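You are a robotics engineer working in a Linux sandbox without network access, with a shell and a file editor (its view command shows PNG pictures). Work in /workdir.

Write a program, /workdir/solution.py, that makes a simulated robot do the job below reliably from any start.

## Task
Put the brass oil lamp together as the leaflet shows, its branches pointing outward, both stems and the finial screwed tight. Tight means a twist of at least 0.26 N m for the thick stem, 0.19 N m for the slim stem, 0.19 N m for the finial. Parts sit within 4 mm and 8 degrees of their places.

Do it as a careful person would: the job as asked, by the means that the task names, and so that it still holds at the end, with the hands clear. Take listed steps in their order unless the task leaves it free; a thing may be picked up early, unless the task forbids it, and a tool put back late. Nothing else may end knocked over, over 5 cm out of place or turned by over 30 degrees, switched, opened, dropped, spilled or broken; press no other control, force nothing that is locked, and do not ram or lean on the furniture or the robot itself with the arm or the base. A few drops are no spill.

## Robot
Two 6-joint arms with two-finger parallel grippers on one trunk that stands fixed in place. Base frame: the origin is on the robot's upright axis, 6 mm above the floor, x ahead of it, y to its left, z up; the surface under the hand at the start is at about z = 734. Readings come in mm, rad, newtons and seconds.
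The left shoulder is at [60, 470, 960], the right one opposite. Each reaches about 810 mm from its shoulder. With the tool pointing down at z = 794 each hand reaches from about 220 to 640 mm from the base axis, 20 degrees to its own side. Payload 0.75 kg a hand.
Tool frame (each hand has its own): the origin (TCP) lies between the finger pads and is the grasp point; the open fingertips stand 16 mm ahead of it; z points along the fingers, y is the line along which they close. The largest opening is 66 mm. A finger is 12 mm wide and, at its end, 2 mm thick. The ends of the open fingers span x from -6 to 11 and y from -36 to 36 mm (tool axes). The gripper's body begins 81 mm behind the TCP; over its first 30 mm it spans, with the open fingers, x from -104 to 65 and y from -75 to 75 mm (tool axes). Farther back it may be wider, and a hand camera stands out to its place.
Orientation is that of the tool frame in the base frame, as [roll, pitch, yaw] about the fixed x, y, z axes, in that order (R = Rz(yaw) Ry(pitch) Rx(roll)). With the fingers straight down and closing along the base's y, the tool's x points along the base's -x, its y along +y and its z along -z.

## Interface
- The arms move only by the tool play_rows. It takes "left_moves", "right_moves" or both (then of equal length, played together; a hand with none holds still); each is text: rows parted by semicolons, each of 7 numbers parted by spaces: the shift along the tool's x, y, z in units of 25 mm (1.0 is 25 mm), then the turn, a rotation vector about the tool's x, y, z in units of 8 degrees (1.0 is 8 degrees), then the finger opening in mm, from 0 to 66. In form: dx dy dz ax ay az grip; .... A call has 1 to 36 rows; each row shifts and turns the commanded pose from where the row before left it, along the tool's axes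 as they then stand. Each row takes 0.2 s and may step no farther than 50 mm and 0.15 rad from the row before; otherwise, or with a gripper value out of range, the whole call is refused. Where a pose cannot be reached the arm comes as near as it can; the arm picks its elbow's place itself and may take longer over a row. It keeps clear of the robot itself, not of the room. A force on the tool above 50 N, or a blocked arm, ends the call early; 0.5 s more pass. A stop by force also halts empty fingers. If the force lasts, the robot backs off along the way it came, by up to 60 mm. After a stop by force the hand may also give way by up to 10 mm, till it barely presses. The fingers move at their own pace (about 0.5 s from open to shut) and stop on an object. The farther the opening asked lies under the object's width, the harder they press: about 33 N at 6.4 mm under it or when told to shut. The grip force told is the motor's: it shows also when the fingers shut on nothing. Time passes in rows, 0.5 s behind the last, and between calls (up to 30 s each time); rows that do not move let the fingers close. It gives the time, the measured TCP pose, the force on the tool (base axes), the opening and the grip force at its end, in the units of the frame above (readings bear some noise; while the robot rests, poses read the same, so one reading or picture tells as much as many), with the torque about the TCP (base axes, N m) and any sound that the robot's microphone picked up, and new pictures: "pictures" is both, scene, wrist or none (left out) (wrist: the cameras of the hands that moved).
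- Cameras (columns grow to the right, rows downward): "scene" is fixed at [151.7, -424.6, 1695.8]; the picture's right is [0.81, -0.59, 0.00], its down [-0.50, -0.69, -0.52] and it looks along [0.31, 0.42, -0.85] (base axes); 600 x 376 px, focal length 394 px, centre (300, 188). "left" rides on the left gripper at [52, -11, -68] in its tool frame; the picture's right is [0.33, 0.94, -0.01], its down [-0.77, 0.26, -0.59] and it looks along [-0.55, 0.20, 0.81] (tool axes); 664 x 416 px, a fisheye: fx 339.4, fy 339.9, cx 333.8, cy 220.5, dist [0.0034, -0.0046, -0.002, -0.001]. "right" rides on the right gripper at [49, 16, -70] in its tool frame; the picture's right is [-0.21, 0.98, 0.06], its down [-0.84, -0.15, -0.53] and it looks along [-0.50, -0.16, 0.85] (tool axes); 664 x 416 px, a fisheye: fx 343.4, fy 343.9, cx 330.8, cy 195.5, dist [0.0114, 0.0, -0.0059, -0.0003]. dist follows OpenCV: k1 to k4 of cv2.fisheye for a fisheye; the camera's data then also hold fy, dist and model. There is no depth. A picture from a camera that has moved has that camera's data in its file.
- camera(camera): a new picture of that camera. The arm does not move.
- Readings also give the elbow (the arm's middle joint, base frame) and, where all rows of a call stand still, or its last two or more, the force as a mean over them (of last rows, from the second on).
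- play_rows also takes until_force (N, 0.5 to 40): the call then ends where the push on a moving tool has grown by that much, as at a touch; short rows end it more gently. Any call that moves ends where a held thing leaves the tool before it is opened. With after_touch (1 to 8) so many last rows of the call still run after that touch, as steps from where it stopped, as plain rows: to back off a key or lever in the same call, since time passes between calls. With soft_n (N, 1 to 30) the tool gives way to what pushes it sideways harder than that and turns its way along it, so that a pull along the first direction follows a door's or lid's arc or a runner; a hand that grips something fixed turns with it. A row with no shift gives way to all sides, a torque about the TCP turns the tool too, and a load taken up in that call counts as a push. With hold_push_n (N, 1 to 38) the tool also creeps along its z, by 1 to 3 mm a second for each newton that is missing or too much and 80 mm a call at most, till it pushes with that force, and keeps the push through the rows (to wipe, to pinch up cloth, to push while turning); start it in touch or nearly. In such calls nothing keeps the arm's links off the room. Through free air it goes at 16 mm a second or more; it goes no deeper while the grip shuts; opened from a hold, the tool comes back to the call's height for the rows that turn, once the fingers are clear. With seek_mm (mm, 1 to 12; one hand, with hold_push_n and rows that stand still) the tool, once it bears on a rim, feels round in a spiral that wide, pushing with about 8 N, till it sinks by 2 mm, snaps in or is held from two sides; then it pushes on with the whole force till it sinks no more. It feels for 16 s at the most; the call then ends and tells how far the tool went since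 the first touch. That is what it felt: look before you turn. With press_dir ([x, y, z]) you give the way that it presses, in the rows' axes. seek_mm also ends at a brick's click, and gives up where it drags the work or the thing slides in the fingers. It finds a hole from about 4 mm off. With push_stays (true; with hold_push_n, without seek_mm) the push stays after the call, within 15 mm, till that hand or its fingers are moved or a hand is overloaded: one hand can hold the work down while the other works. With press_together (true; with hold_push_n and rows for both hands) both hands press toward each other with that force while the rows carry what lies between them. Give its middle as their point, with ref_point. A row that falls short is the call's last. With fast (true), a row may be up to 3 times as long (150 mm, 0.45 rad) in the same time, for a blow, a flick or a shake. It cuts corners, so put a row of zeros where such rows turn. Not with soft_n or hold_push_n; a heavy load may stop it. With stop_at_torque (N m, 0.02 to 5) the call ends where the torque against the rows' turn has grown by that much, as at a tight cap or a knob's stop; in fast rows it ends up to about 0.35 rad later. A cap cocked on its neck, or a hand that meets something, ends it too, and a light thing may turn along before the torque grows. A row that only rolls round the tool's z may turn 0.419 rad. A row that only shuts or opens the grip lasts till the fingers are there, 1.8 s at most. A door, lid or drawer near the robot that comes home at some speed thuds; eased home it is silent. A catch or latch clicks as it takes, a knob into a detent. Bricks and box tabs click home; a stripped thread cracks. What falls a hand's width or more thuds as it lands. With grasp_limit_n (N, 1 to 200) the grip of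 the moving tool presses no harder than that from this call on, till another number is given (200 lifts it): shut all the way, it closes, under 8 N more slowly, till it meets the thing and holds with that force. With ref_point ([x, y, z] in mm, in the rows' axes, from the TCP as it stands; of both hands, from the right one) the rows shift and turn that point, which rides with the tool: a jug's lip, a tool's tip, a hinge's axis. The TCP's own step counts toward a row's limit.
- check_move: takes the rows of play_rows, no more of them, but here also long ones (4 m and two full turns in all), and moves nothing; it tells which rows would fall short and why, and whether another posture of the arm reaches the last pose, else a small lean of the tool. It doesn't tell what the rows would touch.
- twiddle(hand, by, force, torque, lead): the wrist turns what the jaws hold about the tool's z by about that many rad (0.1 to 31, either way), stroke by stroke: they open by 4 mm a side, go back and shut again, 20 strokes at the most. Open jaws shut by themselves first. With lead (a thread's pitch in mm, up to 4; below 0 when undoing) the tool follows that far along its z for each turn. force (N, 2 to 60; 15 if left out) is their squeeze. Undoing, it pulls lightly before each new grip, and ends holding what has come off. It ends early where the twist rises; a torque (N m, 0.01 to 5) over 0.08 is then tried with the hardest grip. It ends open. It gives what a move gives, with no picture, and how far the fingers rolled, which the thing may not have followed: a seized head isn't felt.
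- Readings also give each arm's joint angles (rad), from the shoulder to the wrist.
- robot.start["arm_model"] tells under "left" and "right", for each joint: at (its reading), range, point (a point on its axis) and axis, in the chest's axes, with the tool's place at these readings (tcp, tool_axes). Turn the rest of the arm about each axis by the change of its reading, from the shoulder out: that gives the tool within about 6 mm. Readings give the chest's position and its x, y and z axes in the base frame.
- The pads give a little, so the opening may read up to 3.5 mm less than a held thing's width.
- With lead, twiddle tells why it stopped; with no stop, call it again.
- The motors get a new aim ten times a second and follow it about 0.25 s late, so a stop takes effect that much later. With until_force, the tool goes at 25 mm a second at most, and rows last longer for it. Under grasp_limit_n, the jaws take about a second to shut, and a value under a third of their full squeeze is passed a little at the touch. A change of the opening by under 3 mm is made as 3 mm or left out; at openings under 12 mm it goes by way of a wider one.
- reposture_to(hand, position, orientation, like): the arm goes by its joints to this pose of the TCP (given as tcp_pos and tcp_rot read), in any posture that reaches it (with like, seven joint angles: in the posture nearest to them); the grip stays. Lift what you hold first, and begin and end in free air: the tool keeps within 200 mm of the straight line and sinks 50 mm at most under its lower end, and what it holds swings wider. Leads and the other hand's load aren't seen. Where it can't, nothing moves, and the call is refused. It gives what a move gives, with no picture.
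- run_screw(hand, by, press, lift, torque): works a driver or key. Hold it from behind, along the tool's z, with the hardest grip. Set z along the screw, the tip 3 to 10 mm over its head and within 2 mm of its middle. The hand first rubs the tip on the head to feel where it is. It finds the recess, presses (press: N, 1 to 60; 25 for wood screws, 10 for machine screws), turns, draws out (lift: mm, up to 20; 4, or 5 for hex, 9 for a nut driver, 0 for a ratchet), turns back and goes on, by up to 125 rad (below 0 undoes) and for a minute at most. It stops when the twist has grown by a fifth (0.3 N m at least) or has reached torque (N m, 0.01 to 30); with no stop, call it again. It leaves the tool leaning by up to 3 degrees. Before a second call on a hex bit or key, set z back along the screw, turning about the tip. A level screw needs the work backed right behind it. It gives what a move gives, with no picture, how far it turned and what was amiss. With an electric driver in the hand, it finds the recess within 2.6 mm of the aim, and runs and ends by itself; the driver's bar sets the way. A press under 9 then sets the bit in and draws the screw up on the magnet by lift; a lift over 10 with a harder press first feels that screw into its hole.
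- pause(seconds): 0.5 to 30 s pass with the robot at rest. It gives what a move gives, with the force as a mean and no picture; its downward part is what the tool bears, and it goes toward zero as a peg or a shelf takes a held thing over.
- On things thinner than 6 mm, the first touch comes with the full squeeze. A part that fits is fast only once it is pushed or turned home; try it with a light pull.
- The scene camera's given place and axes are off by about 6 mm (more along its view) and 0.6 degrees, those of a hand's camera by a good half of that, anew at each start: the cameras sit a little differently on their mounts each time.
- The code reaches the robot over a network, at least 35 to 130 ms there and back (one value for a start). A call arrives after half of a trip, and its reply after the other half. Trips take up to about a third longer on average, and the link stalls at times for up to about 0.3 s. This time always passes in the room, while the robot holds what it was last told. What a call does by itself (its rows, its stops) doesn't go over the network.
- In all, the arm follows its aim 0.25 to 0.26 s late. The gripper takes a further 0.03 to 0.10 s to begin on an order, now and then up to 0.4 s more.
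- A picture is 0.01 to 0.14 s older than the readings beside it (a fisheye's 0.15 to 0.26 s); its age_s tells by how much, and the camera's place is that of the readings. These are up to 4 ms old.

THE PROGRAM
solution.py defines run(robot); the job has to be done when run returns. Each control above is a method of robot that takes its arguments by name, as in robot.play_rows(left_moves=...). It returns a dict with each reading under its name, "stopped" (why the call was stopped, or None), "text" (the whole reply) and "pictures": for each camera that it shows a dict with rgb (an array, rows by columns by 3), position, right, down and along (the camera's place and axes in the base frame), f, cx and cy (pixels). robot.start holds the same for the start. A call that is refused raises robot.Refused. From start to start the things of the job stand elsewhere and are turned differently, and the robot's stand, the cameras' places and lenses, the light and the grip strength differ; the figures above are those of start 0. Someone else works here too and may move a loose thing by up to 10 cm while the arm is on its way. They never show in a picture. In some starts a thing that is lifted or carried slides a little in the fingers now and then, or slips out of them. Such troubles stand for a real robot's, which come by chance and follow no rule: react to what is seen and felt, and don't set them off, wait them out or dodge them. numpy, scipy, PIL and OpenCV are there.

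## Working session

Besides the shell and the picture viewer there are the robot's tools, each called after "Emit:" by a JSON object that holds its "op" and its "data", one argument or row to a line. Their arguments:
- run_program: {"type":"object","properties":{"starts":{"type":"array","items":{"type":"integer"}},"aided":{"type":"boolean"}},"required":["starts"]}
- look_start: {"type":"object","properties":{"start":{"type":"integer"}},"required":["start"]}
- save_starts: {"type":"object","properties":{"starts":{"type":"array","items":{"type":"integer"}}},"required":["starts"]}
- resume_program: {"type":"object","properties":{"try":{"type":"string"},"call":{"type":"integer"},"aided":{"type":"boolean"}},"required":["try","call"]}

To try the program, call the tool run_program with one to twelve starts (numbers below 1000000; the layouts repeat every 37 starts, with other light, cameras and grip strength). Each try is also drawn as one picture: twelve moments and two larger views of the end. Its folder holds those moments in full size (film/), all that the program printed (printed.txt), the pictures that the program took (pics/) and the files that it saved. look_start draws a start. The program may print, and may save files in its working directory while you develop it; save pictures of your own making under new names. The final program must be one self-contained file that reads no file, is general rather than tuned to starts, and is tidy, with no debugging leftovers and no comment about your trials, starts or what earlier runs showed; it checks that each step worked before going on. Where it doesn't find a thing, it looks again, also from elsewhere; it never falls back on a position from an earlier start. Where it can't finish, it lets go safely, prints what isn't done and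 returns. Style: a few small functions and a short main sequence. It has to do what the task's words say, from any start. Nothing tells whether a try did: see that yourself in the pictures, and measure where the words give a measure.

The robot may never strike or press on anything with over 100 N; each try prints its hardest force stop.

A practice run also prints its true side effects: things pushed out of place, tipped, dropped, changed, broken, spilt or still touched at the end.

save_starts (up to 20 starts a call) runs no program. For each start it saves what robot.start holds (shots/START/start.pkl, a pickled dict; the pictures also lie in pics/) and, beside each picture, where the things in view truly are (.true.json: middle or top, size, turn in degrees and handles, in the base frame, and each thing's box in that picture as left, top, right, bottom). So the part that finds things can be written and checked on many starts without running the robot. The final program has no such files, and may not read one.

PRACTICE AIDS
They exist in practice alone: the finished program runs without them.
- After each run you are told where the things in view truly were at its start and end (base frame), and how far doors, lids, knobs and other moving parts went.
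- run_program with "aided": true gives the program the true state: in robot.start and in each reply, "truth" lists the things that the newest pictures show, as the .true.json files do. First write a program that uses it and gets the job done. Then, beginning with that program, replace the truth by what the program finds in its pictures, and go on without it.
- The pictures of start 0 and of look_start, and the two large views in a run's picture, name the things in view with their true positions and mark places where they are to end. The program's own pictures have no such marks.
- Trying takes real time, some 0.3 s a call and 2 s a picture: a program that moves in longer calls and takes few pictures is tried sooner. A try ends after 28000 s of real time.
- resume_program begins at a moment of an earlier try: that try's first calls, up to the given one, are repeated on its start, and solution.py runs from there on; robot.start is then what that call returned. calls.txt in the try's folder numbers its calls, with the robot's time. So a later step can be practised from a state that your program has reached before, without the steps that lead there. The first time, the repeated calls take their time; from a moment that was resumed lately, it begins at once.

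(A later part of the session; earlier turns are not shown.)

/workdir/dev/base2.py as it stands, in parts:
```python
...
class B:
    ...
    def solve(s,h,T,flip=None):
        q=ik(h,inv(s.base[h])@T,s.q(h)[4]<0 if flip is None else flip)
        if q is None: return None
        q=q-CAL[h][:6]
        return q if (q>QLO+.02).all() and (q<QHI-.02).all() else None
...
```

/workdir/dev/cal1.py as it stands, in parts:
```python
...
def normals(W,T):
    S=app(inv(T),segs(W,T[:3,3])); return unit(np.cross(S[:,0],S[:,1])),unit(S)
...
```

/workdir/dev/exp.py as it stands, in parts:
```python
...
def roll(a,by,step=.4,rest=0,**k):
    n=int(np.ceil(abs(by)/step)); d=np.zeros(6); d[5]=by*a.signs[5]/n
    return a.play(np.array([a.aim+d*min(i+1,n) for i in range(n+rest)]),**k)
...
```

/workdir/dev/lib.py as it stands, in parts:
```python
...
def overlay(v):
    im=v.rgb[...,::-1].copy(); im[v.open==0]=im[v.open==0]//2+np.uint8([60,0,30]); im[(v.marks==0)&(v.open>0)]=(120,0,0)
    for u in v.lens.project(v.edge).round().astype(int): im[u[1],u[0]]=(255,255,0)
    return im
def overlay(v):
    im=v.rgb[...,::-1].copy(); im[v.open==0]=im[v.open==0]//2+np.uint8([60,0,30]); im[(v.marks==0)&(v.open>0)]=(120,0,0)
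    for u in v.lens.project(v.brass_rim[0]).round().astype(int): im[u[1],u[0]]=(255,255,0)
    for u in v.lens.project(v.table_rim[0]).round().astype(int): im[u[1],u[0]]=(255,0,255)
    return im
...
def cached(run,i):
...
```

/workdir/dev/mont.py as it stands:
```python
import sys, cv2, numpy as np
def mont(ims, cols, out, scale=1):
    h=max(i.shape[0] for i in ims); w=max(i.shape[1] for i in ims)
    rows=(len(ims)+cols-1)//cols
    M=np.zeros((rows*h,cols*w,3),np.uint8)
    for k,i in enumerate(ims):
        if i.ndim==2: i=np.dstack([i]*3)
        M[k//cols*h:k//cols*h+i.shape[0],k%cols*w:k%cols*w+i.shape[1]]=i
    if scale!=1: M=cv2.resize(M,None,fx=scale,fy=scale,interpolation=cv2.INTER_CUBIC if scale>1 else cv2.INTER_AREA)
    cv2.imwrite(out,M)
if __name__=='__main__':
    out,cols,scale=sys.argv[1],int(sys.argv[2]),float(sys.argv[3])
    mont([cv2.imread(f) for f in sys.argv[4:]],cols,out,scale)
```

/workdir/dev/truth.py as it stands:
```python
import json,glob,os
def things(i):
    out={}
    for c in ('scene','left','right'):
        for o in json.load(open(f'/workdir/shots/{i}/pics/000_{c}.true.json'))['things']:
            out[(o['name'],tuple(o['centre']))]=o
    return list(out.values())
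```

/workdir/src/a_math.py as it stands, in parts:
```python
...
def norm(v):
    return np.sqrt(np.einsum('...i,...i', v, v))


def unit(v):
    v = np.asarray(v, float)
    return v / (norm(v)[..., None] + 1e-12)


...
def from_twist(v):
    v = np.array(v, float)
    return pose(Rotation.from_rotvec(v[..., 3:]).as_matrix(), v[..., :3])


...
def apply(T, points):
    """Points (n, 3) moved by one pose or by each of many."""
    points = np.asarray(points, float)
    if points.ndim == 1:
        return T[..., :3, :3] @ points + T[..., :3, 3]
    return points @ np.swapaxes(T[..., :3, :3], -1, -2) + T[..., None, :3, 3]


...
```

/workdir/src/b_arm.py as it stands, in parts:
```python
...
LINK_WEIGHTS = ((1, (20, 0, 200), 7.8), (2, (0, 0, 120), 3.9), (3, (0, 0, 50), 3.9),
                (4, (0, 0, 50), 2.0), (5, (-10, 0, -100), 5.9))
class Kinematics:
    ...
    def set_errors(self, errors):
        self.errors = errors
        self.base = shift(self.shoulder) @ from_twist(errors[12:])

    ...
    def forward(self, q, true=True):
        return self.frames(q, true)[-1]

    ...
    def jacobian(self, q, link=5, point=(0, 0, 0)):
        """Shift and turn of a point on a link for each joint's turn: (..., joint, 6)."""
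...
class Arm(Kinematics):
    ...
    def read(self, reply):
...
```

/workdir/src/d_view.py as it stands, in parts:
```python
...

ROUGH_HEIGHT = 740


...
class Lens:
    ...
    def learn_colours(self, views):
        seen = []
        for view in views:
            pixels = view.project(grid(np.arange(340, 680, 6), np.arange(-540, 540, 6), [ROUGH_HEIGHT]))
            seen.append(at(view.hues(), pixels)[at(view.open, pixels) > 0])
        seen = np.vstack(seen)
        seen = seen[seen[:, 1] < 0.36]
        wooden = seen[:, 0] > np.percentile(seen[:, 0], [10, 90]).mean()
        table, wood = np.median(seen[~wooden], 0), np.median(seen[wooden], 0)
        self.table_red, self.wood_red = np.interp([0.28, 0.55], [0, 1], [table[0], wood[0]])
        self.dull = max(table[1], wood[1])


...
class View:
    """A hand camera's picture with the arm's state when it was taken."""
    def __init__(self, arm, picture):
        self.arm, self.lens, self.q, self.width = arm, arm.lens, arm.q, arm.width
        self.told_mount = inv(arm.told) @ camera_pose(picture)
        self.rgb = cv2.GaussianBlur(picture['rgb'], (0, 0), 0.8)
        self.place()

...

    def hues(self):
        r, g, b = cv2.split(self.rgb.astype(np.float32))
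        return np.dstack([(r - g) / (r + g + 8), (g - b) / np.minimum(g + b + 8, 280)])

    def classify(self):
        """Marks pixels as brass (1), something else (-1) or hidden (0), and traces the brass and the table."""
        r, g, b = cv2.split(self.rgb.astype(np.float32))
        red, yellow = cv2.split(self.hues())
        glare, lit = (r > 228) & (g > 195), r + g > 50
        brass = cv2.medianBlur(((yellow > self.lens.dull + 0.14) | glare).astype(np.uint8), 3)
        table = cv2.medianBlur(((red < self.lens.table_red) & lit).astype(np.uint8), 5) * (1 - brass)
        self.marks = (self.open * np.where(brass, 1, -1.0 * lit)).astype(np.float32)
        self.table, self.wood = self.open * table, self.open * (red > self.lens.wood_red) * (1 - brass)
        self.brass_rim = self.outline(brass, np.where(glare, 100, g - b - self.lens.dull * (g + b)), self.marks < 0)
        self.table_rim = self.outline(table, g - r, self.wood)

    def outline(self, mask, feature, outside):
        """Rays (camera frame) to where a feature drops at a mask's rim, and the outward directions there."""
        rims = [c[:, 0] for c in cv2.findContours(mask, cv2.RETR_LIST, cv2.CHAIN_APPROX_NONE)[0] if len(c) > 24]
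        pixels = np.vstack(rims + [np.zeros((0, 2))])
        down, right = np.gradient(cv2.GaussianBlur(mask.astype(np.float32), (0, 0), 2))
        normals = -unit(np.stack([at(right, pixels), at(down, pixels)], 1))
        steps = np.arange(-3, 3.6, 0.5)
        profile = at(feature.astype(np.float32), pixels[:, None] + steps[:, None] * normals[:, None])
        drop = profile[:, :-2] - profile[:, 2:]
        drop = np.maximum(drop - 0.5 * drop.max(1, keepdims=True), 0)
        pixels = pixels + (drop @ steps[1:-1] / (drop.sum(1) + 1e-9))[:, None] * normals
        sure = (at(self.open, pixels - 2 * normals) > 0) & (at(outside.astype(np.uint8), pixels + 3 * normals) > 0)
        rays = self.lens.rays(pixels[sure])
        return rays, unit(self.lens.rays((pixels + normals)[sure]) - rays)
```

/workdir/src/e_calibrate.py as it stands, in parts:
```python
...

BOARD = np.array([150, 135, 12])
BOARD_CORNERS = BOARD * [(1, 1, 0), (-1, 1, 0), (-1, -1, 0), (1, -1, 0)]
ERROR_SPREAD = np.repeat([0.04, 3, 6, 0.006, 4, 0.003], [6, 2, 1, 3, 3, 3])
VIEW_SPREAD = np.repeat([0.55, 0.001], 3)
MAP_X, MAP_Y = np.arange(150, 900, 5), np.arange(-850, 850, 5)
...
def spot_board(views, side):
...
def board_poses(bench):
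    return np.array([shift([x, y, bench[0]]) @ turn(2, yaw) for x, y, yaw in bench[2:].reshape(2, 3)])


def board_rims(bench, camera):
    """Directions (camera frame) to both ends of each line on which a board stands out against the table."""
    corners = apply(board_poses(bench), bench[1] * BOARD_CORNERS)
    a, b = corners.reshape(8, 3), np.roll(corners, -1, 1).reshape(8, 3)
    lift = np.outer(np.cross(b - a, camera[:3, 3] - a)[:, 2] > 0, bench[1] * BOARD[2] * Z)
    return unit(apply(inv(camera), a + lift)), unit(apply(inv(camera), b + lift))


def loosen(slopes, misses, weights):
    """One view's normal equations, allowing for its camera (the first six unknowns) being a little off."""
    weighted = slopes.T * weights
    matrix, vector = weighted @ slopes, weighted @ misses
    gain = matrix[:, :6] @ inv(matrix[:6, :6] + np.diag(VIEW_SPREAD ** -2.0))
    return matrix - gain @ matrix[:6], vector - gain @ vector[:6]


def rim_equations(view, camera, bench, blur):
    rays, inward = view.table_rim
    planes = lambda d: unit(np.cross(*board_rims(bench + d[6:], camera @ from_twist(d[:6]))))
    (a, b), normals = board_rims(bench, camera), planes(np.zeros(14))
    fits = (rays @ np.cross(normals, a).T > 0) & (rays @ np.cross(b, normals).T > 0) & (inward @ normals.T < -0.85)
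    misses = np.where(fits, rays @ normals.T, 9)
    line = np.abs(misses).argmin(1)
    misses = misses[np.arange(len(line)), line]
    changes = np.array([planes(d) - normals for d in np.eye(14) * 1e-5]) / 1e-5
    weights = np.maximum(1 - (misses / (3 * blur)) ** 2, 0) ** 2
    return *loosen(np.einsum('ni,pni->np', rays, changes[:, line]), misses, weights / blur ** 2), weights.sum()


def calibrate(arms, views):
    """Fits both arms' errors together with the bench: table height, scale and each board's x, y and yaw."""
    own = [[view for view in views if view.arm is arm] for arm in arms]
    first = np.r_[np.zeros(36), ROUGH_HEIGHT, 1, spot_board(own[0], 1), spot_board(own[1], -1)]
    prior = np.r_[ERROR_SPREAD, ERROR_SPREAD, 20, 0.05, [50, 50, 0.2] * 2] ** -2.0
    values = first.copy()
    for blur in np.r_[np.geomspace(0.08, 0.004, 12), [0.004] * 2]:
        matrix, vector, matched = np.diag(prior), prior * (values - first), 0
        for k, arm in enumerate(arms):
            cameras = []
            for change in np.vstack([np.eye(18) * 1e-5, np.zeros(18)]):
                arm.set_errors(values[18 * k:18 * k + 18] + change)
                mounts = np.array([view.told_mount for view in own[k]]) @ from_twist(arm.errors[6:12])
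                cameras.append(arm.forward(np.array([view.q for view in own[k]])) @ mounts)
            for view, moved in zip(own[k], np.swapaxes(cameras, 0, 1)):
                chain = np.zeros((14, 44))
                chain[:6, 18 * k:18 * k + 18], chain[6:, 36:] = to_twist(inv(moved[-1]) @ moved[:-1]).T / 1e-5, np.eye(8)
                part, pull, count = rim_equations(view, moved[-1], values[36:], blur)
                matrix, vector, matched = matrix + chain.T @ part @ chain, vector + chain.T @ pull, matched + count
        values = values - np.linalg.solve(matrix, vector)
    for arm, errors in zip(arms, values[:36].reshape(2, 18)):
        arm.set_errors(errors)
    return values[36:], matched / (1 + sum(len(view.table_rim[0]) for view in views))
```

View /workdir/tmp/m.png

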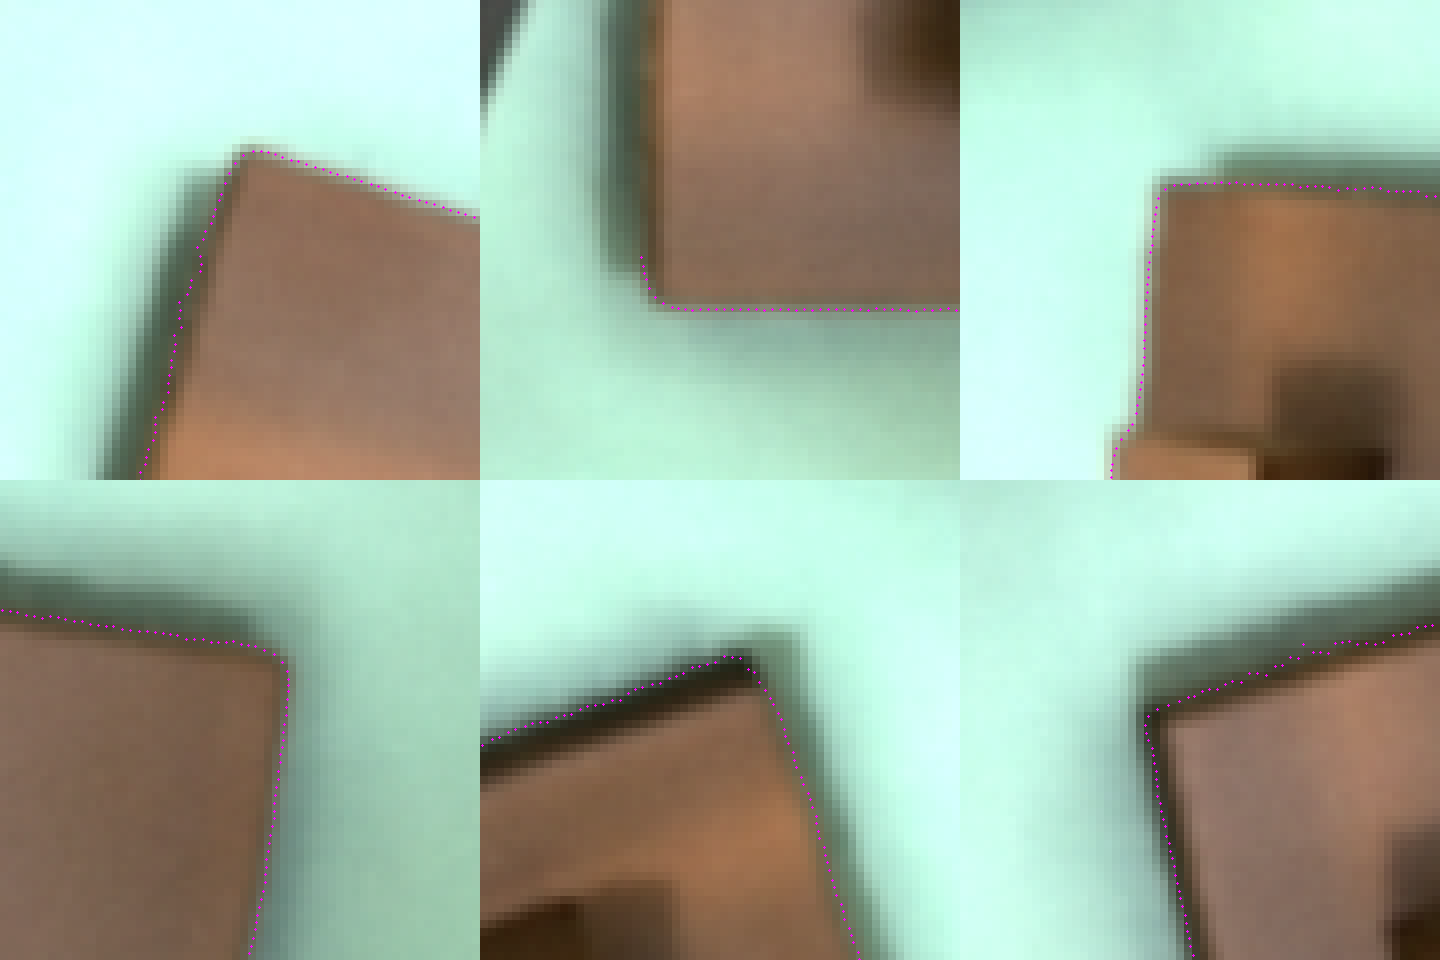

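```bash
cd /workdir && cat > dev/cal3.py <<'E'
import sys; sys.path.insert(0,'dev')
from lib import *
from scipy.optimize import least_squares
TRUE={0:1.0474,1:1.063,4:1.030,5:1.0545,9:1.009,12:.944}
def gather(i):
    A,V,bench=cached(20,i); rows=[]
    for k,v in enumerate(V):
        rays,inward=v.table_rim; a,b=board_rims(bench,v.pose); n=unit(np.cross(a,b))
        fits=(rays@np.cross(n,a).T>0)&(rays@np.cross(b,n).T>0)&(inward@n.T<-.9); m=np.where(fits,rays@n.T,9)
        for j in range(8):
            r=rays[np.abs(m[:,j])<.006]
            if len(r)<15: continue
            r=r[np.argsort(r@a[j])]
            for c in np.array_split(r,len(r)//15): rows.append((k,j,*unit(c.mean(0))))
    return A,V,bench,np.array(rows)
G=dict(px=[2.],top=[3.],bot=[3.],f=[.02]*2,c=[.01]*4,k=[.02]*2,grav=[.02]*12,gain=[.03]*12,sin=[.03]*24,sin2=[.02]*24)
def fit(D,names,pin=None,sv=VIEW_SPREAD):
    A,V,bench,rows=D; k,j,ray=rows[:,0].astype(int),rows[:,1].astype(int),rows[:,2:]
    q=np.array([v.q for v in V]); M=np.array([v.told_mount for v in V]); h=np.arange(28)//14
    tau=np.array([sum(w*v.arm.jacobian(v.q,l,p)[...,2] for l,p,w in LINK_WEIGHTS) for v in V])*1e-3
    sig=np.r_[ERROR_SPREAD,ERROR_SPREAD,20,.05 if pin is None else 1e-4,[50,50,.2]*2,sum([G[n] for n in names],[])]; cut=np.cumsum([44]+[len(G[n]) for n in names])
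    x0=np.zeros(len(sig)); x0[36:44]=bench
    if pin: x0[37]=pin
    def res(x,d):
        e={n:np.zeros(len(G[n])) for n in G}; e.update({n:x[a:b] for n,a,b in zip(names,cut,cut[1:])}); C=[]
        r2=lambda n:e[n].reshape(2,-1)[h]
        qq=q+r2('grav')*tau+r2('gain')*(q-[0,.3,1.7,0,1.2,0])+r2('sin')[:,:6]*np.sin(q)+r2('sin')[:,6:]*np.cos(q)+r2('sin2')[:,:6]*np.sin(2*q)+r2('sin2')[:,6:]*np.cos(2*q)
        for s,a in enumerate(A):
            a.set_errors(x[18*s:18*s+18]); C.append(a.forward(qq[h==s])@M[h==s]@from_twist(a.errors[6:12]))
        C=np.vstack(C)@from_twist(d); b_=x[36:44]
        cs=apply(board_poses(b_),b_[1]*BOARD_CORNERS); a,b=cs.reshape(8,3)[j],np.roll(cs,-1,1).reshape(8,3)[j]; eye=C[k,:3,3]
        top=np.cross(b-a,eye-a)[:,2]>0; off=np.outer(top,12*b_[1]*Z)+np.cross(Z,unit(b-a))*np.where(top,e['top'],e['bot'])[:,None]
        n=unit(np.cross(a+off-eye,b+off-eye))
        th=np.arccos(ray[:,2:]); fl=unit(ray[:,:2])*th*(1+r2('f')[k]+r2('k')[k]*th**2)+r2('c')[k]; th=norm(fl)[:,None]; rr=np.c_[unit(fl)*np.sin(th),np.cos(th)]
        return (np.einsum('nij,nj->ni',C[k,:3,:3],rr)*n).sum(1)*340+e['px']
    x=x0.copy(); x[:36]=np.r_[A[0].errors,A[1].errors]; d=np.zeros((28,6)); keep=x.copy()
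    for it in range(3):
        r=res(x,d); J=np.array([(res(x+e,d)-r)/1e-5 for e in np.eye(len(x))*1e-5]).T
        Jd=np.array([(res(x,d+e)-r)/1e-5 for e in np.eye(6)*1e-5]).T; JD=np.zeros((len(r),28,6)); JD[np.arange(len(r)),k]=Jd
        JJ=np.c_[J,JD.reshape(len(r),-1)]/.3; P=np.r_[sig,np.tile(sv,28)]**-2.; z=np.r_[x-x0,d.ravel()]
        H=JJ.T@JJ+np.diag(P); dz=-np.linalg.solve(H,JJ.T@r/.3+P*z); x=x+dz[:len(x)]; d=d+dz[len(x):].reshape(28,6)
    r=res(x,d); z=np.r_[x-x0,d.ravel()]
    print('%-22s cost %4.0f+%3.0f rms %.2f z %.1f s %.4f'%(','.join(names),(r**2).sum()/.09,(P*z*z).sum(),r.std(),x[36],x[37]),'pitch',x[[16,34]]*1e3,'d',d[:,:3].std().round(2),(d[:,3:].std()*1e3).round(2),' '.join(n+str((x[a:b]*(1 if G[n][0]>1 else 1e3)).round(1)) for n,a,b in zip(names,cut,cut[1:]) if b-a<13))
    res(keep,d); return x
if __name__=='__main__':
  for i in (0,5,12):
    D=gather(i); print(i,TRUE[i],len(D[3]))
    for n in ([],['px'],['top','bot'],['px','top','bot'],['px','top','bot','f','c','k'],['px','top','bot','grav'],['px','top','bot','gain'],['px','top','bot','sin']): fit(D,n)
E
python3 dev/cal3.py
```

```text
0 1.0474 762
                       cost  425+146 rms 0.22 z 736.5 s 1.0369 pitch [-1.39  3.58] d 0.59 0.65 
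px                     cost  174+ 80 rms 0.14 z 735.9 s 1.0462 pitch [-2.63  2.48] d 0.41 0.47 px[0.9]
top,bot                cost  414+146 rms 0.22 z 736.0 s 1.0353 pitch [-1.15  4.04] d 0.6 0.64 top[-0.5] bot[-0.]
px,top,bot             cost  170+ 82 rms 0.14 z 735.7 s 1.0490 pitch [-2.49  2.73] d 0.41 0.48 px[0.9] top[0.3] bot[0.5]
px,top,bot,f,c,k       cost  159+ 75 rms 0.14 z 735.7 s 1.0511 pitch [-3.23  1.48] d 0.41 0.43 px[1.] top[0.5] bot[0.8] f[-5.6 -3.7] c[1.  1.1 0.7 1.1] k[2.5 0.3]
px,top,bot,grav        cost  169+ 75 rms 0.14 z 735.1 s 1.0491 pitch [-3.39  1.56] d 0.39 0.44 px[0.9] top[0.3] bot[0.6] grav[ -0.9   0.3  -1.8  -2.2   3.5 -16.1   0.9   0.1  -1.8  -3.5  -1.7 -13.7]
px,top,bot,gain        cost  167+ 77 rms 0.14 z 735.0 s 1.0481 pitch [-3.5   1.96] d 0.41 0.43 px[0.9] top[0.1] bot[0.4] gain[-0.4 -0.6  0.6 -1.1  0.8 -0.4 -0.1 -1.5 -0.8 -1.  -0.8 -0.3]
px,top,bot,sin         cost  165+ 67 rms 0.14 z 735.2 s 1.0508 pitch [-3.12  2.5 ] d 0.37 0.39 px[0.9] top[0.5] bot[0.8]
5 1.0545 756
                       cost  534+194 rms 0.25 z 739.6 s 1.0448 pitch [11.12 -0.64] d 0.63 0.79 
px                     cost  314+106 rms 0.19 z 739.0 s 1.0544 pitch [ 9.28 -2.2 ] d 0.42 0.61 px[1.]
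top,bot                cost  469+150 rms 0.23 z 738.1 s 1.0619 pitch [11.8   1.69] d 0.53 0.67 top[1.6] bot[3.5]
px,top,bot             cost  286+ 89 rms 0.18 z 738.1 s 1.0726 pitch [ 9.82 -0.54] d 0.35 0.57 px[1.] top[2.2] bot[3.4]
px,top,bot,f,c,k       cost  268+ 79 rms 0.18 z 738.3 s 1.0714 pitch [ 7.92 -0.36] d 0.34 0.51 px[1.1] top[2.] bot[3.1] f[-7.4 -0.4] c[ 3.4 -0.9 -4.   2.7] k[ 4.5 -0.6]
px,top,bot,grav        cost  277+ 70 rms 0.18 z 736.6 s 1.0701 pitch [ 6.5  -0.73] d 0.32 0.46 px[1.] top[1.6] bot[3.] grav[ -8.4   0.4  -1.7  -9.9  -4.2 -20.1   2.5   0.5  -0.    1.3   2.4  -7.9]
px,top,bot,gain        cost  279+ 73 rms 0.18 z 736.8 s 1.0687 pitch [ 7.41 -0.98] d 0.33 0.47 px[1.] top[1.6] bot[2.8] gain[-2.  -3.9 -1.4 -4.1 -1.9 -0.3 -0.6 -2.5 -0.1  0.2  0.2 -0.2]
px,top,bot,sin         cost  275+ 67 rms 0.18 z 736.9 s 1.0678 pitch [ 7.89 -1.11] d 0.31 0.43 px[1.] top[1.5] bot[2.8]
12 0.944 707
                       cost  649+195 rms 0.28 z 734.4 s 0.9312 pitch [ 2.19 -1.5 ] d 0.64 0.78 
px                     cost  289+ 93 rms 0.19 z 733.8 s 0.9439 pitch [ 0.7  -3.43] d 0.39 0.49 px[1.3]
top,bot                cost 1021+191 rms 0.36 z 732.9 s 0.9485 pitch [ 5.45 -0.65] d 0.63 0.74 top[1.7] bot[3.3]
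px,top,bot             cost  342+ 91 rms 0.21 z 733.1 s 0.9525 pitch [ 2.34 -2.94] d 0.37 0.52 px[1.2] top[1.] bot[1.7]
px,top,bot,f,c,k       cost  321+ 88 rms 0.20 z 733.2 s 0.9532 pitch [ 1.82 -3.45] d 0.37 0.49 px[1.3] top[1.] bot[1.8] f[-5.5 -5.7] c[ 1.3  0.3 -3.1 -2.8] k[1.6 1.2]
px,top,bot,grav        cost  262+ 90 rms 0.18 z 732.7 s 0.9504 pitch [ 1.92 -5.81] d 0.37 0.45 px[1.2] top[0.7] bot[1.5] grav[ 14.5   0.3  -2.2  -0.2   1.   -9.1  -1.9   0.1  -3.9  -8.3   1.4 -24. ]
px,top,bot,gain        cost  268+ 90 rms 0.18 z 733.5 s 0.9491 pitch [ 2.12 -5.07] d 0.38 0.48 px[1.2] top[0.6] bot[1.3] gain[-0.8 -4.2 -2.1  0.4 -0.5 -0.3  0.3 -1.  -1.8 -3.2 -0.3 -0.2]
px,top,bot,sin         cost  367+ 81 rms 0.22 z 733.4 s 0.9514 pitch [ 2.92 -4.66] d 0.34 0.47 px[1.2] top[0.9] bot[1.8]
```

```bash
cd /workdir && cat > tmp/a.py <<'E'
import sys; sys.path.insert(0,'dev')
from cal3 import *
old=View.classify
for gam,feat in ((2.2,lambda r,g,b:g-r),(2.2,lambda r,g,b:g-.6*r),(3,lambda r,g,b:g-r),):
  def cl(self):
    old(self); lin=cv2.GaussianBlur((self.raw['c']['rgb']/np.float32(255))**gam,(0,0),.8)
    self.table_rim=self.outline(self.table.astype(np.uint8),feat(*cv2.split(lin)),self.wood)
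  View.classify=cl
  for i in (0,1,4,5,9,12):
    D=gather(i); print(gam,i,TRUE[i],len(D[3]),end=' '); fit(D,['px'])
E
python3 tmp/a.py
```

```text
2.2 0 1.0474 737 px                     cost  245+ 74 rms 0.17 z 735.4 s 1.0452 pitch [-2.01  2.63] d 0.37 0.52 px[0.3]
2.2 1 1.063 745 px                     cost  422+ 79 rms 0.23 z 745.8 s 1.0569 pitch [4.34 2.58] d 0.31 0.67 px[0.1]
2.2 4 1.03 633 px                     cost  141+ 65 rms 0.14 z 737.6 s 1.0243 pitch [0.45 3.94] d 0.34 0.52 px[0.2]
2.2 5 1.0545 669 px                     cost  208+ 75 rms 0.17 z 738.8 s 1.0521 pitch [ 9.49 -2.94] d 0.32 0.49 px[0.2]
2.2 9 1.009 724 px                     cost  190+ 76 rms 0.15 z 747.2 s 1.0048 pitch [ 7.42 -6.73] d 0.32 0.55 px[0.1]
2.2 12 0.944 677 px                     cost  491+102 rms 0.26 z 733.9 s 0.9414 pitch [ 0.69 -2.2 ] d 0.41 0.54 px[0.7]
2.2 0 1.0474 707 px                     cost  174+ 71 rms 0.15 z 735.3 s 1.0461 pitch [-0.96  0.98] d 0.38 0.47 px[0.3]
2.2 1 1.063 697 px                     cost  253+ 47 rms 0.18 z 745.3 s 1.0589 pitch [1.75 1.94] d 0.29 0.4 px[0.1]
2.2 4 1.03 611 px                     cost  141+ 62 rms 0.14 z 737.3 s 1.0256 pitch [0.31 1.99] d 0.33 0.52 px[0.2]
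2.2 5 1.0545 630 px                     cost  149+ 76 rms 0.15 z 738.6 s 1.0535 pitch [ 9.4  -3.36] d 0.34 0.45 px[0.2]
2.2 9 1.009 684 px                     cost  129+ 68 rms 0.13 z 747.4 s 1.0061 pitch [ 5.96 -7.96] d 0.29 0.5 px[0.2]
2.2 12 0.944 608 px                     cost  184+ 68 rms 0.17 z 733.2 s 0.9424 pitch [ 1.   -3.16] d 0.32 0.38 px[0.5]
3 0 1.0474 712 px                     cost  331+ 64 rms 0.20 z 735.3 s 1.0428 pitch [-1.12  0.93] d 0.33 0.51 px[-0.1]
3 1 1.063 686 px                     cost  397+ 63 rms 0.23 z 745.9 s 1.0546 pitch [3.8  1.84] d 0.28 0.58 px[-0.3]
3 4 1.03 594 px                     cost  177+ 64 rms 0.16 z 737.5 s 1.0234 pitch [0.22 3.23] d 0.33 0.54 px[-0.1]
3 5 1.0545 608 px                     cost  195+ 62 rms 0.17 z 738.5 s 1.0522 pitch [ 9.8  -2.79] d 0.27 0.41 px[-0.1]
3 9 1.009 652 px                     cost  159+ 62 rms 0.15 z 747.6 s 1.0045 pitch [ 6.54 -6.79] d 0.25 0.51 px[-0.2]
3 12 0.944 645 px                     cost  482+ 98 rms 0.26 z 733.9 s 0.9394 pitch [ 0.82 -1.51] d 0.39 0.56 px[0.4]
```

```bash
cd /workdir && python3 - <<'E'
s=open('src/d_view.py').read()
a=s.index('    def hues'); b=s.index('    def outline')
s=s[:a]+'''    def hues(self):
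        r, g, b = cv2.split(self.rgb.astype(np.float32))
        return np.dstack([(r - g) / (r + g + 8), (g - b) / (g + 4)])

    def classify(self):
        """Marks pixels as brass (1), something else (-1) or hidden (0), and traces the brass and the table."""
        r, g, b = cv2.split(self.rgb.astype(np.float32))
        red, yellow = cv2.split(self.hues())
        limit = np.minimum(8 + (self.lens.dull + 0.1) * g, np.where(red > 0.02, 48, 255))
        brass = cv2.medianBlur(((g - b > limit) | (g > 185) & (red > -0.015)).astype(np.uint8), 3)
        plain = (g > 40) | (g > 18) & (yellow < self.lens.dull + 0.12)
        table = cv2.medianBlur(((red < self.lens.table_red) & plain).astype(np.uint8), 5) * (1 - brass)
        self.marks = (self.open * np.where(brass, 1, -1.0 * plain)).astype(np.float32)
        self.table, self.wood = self.open * table, self.open * (red > self.lens.wood_red) * (1 - brass)
        self.brass = brass
        self.brass_rim = self.outline(brass, np.where(g > 185, 100, g - b - self.lens.dull * g), self.marks < 0)
        self.table_rim = self.outline(table, g ** GAMMA - 0.55 * r ** GAMMA, self.wood)

'''+s[b:]
s=s.replace("self.rgb = cv2.GaussianBlur(picture['rgb'], (0, 0), 0.8)","self.rgb = (cv2.GaussianBlur(picture['rgb'] ** np.float32(GAMMA), (0, 0), 0.7) ** (1 / GAMMA)).round().astype(np.uint8)")
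s=s.replace("ROUGH_HEIGHT = 740","ROUGH_HEIGHT = 740\nGAMMA = 2.2").replace("seen[:, 1] < 0.36","seen[:, 1] < 0.5")
open('src/d_view.py','w').write(s)
s=open('src/e_calibrate.py').read()
s=s.replace("BOARD = np.array([150, 135, 12])","BOARD = np.array([149.7, 134.7, 12])").replace("[0.55, 0.001]","[0.45, 0.0007]")
s=s.replace("bench[2:].reshape","bench[2:8].reshape")
s=s.replace("misses = np.where(fits, rays @ normals.T, 9)","misses = np.where(fits, rays @ normals.T + bench[8], 9)")
s=s.replace("planes(np.zeros(14))","planes(np.zeros(15))").replace("for d in np.eye(14) * 1e-5","for d in np.eye(14, 15) * 1e-5")
s=s.replace("    return *loosen(np.einsum('ni,pni->np', rays, changes[:, line]), misses","    slopes = np.c_[np.einsum('ni,pni->np', rays, changes[:, line]), np.ones(len(rays))]\n    return *loosen(slopes, misses")
s=s.replace("table height, scale and each board's x, y and yaw.","table height, scale, each board's x, y and yaw, edge glow.")
s=s.replace("spot_board(own[1], -1)]","spot_board(own[1], -1), 0]").replace("[50, 50, 0.2] * 2]","[50, 50, 0.2] * 2, 0.002]").replace("(14, 44)","(15, 45)").replace("np.eye(8)","np.eye(9)")
s=s.replace("np.geomspace(0.08, 0.004, 12), [0.004] * 2","np.geomspace(0.08, 0.003, 14), [0.003] * 2")
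open('src/e_calibrate.py','w').write(s)
E
rm tmp/cal_20*; cat > tmp/a.py <<'E'
import sys; sys.path.insert(0,'dev')
from cal3 import *
ims=[]
for i in (0,1,4,5,9,12):
    A,V,bench=cached(20,i)
    print(i,bench*[1,1,1,1,57.3,1,1,57.3,340],'s %.4f'%bench[1],TRUE[i])
    for k in (5,19): ims.append(overlay(V[k])[:,120:520])
mont(ims,4,'tmp/m.png',1.15)
E
python3 tmp/a.py
```

```text
0 [ 735.29    1.05  446.77  379.6    -2.69  503.52 -250.7     4.92    0.39] s 1.0497 1.0474
1 [ 745.18    1.06  499.86  275.4    -7.1   487.65 -339.89   -9.34    0.22] s 1.0621 1.063
4 [ 737.39    1.03  571.07  322.84   -3.57  483.75 -290.44    4.41    0.33] s 1.0300 1.03
5 [ 738.56    1.06  434.69  327.68   11.06  495.56 -333.73    4.41    0.32] s 1.0568 1.0545
9 [ 747.07    1.01  549.37  166.11    5.04  521.86 -423.83    5.97    0.27] s 1.0091 1.009
12 [ 733.27    0.95  476.25  338.46   -2.26  429.22 -288.61   -6.23    0.5 ] s 0.9454 0.944
```

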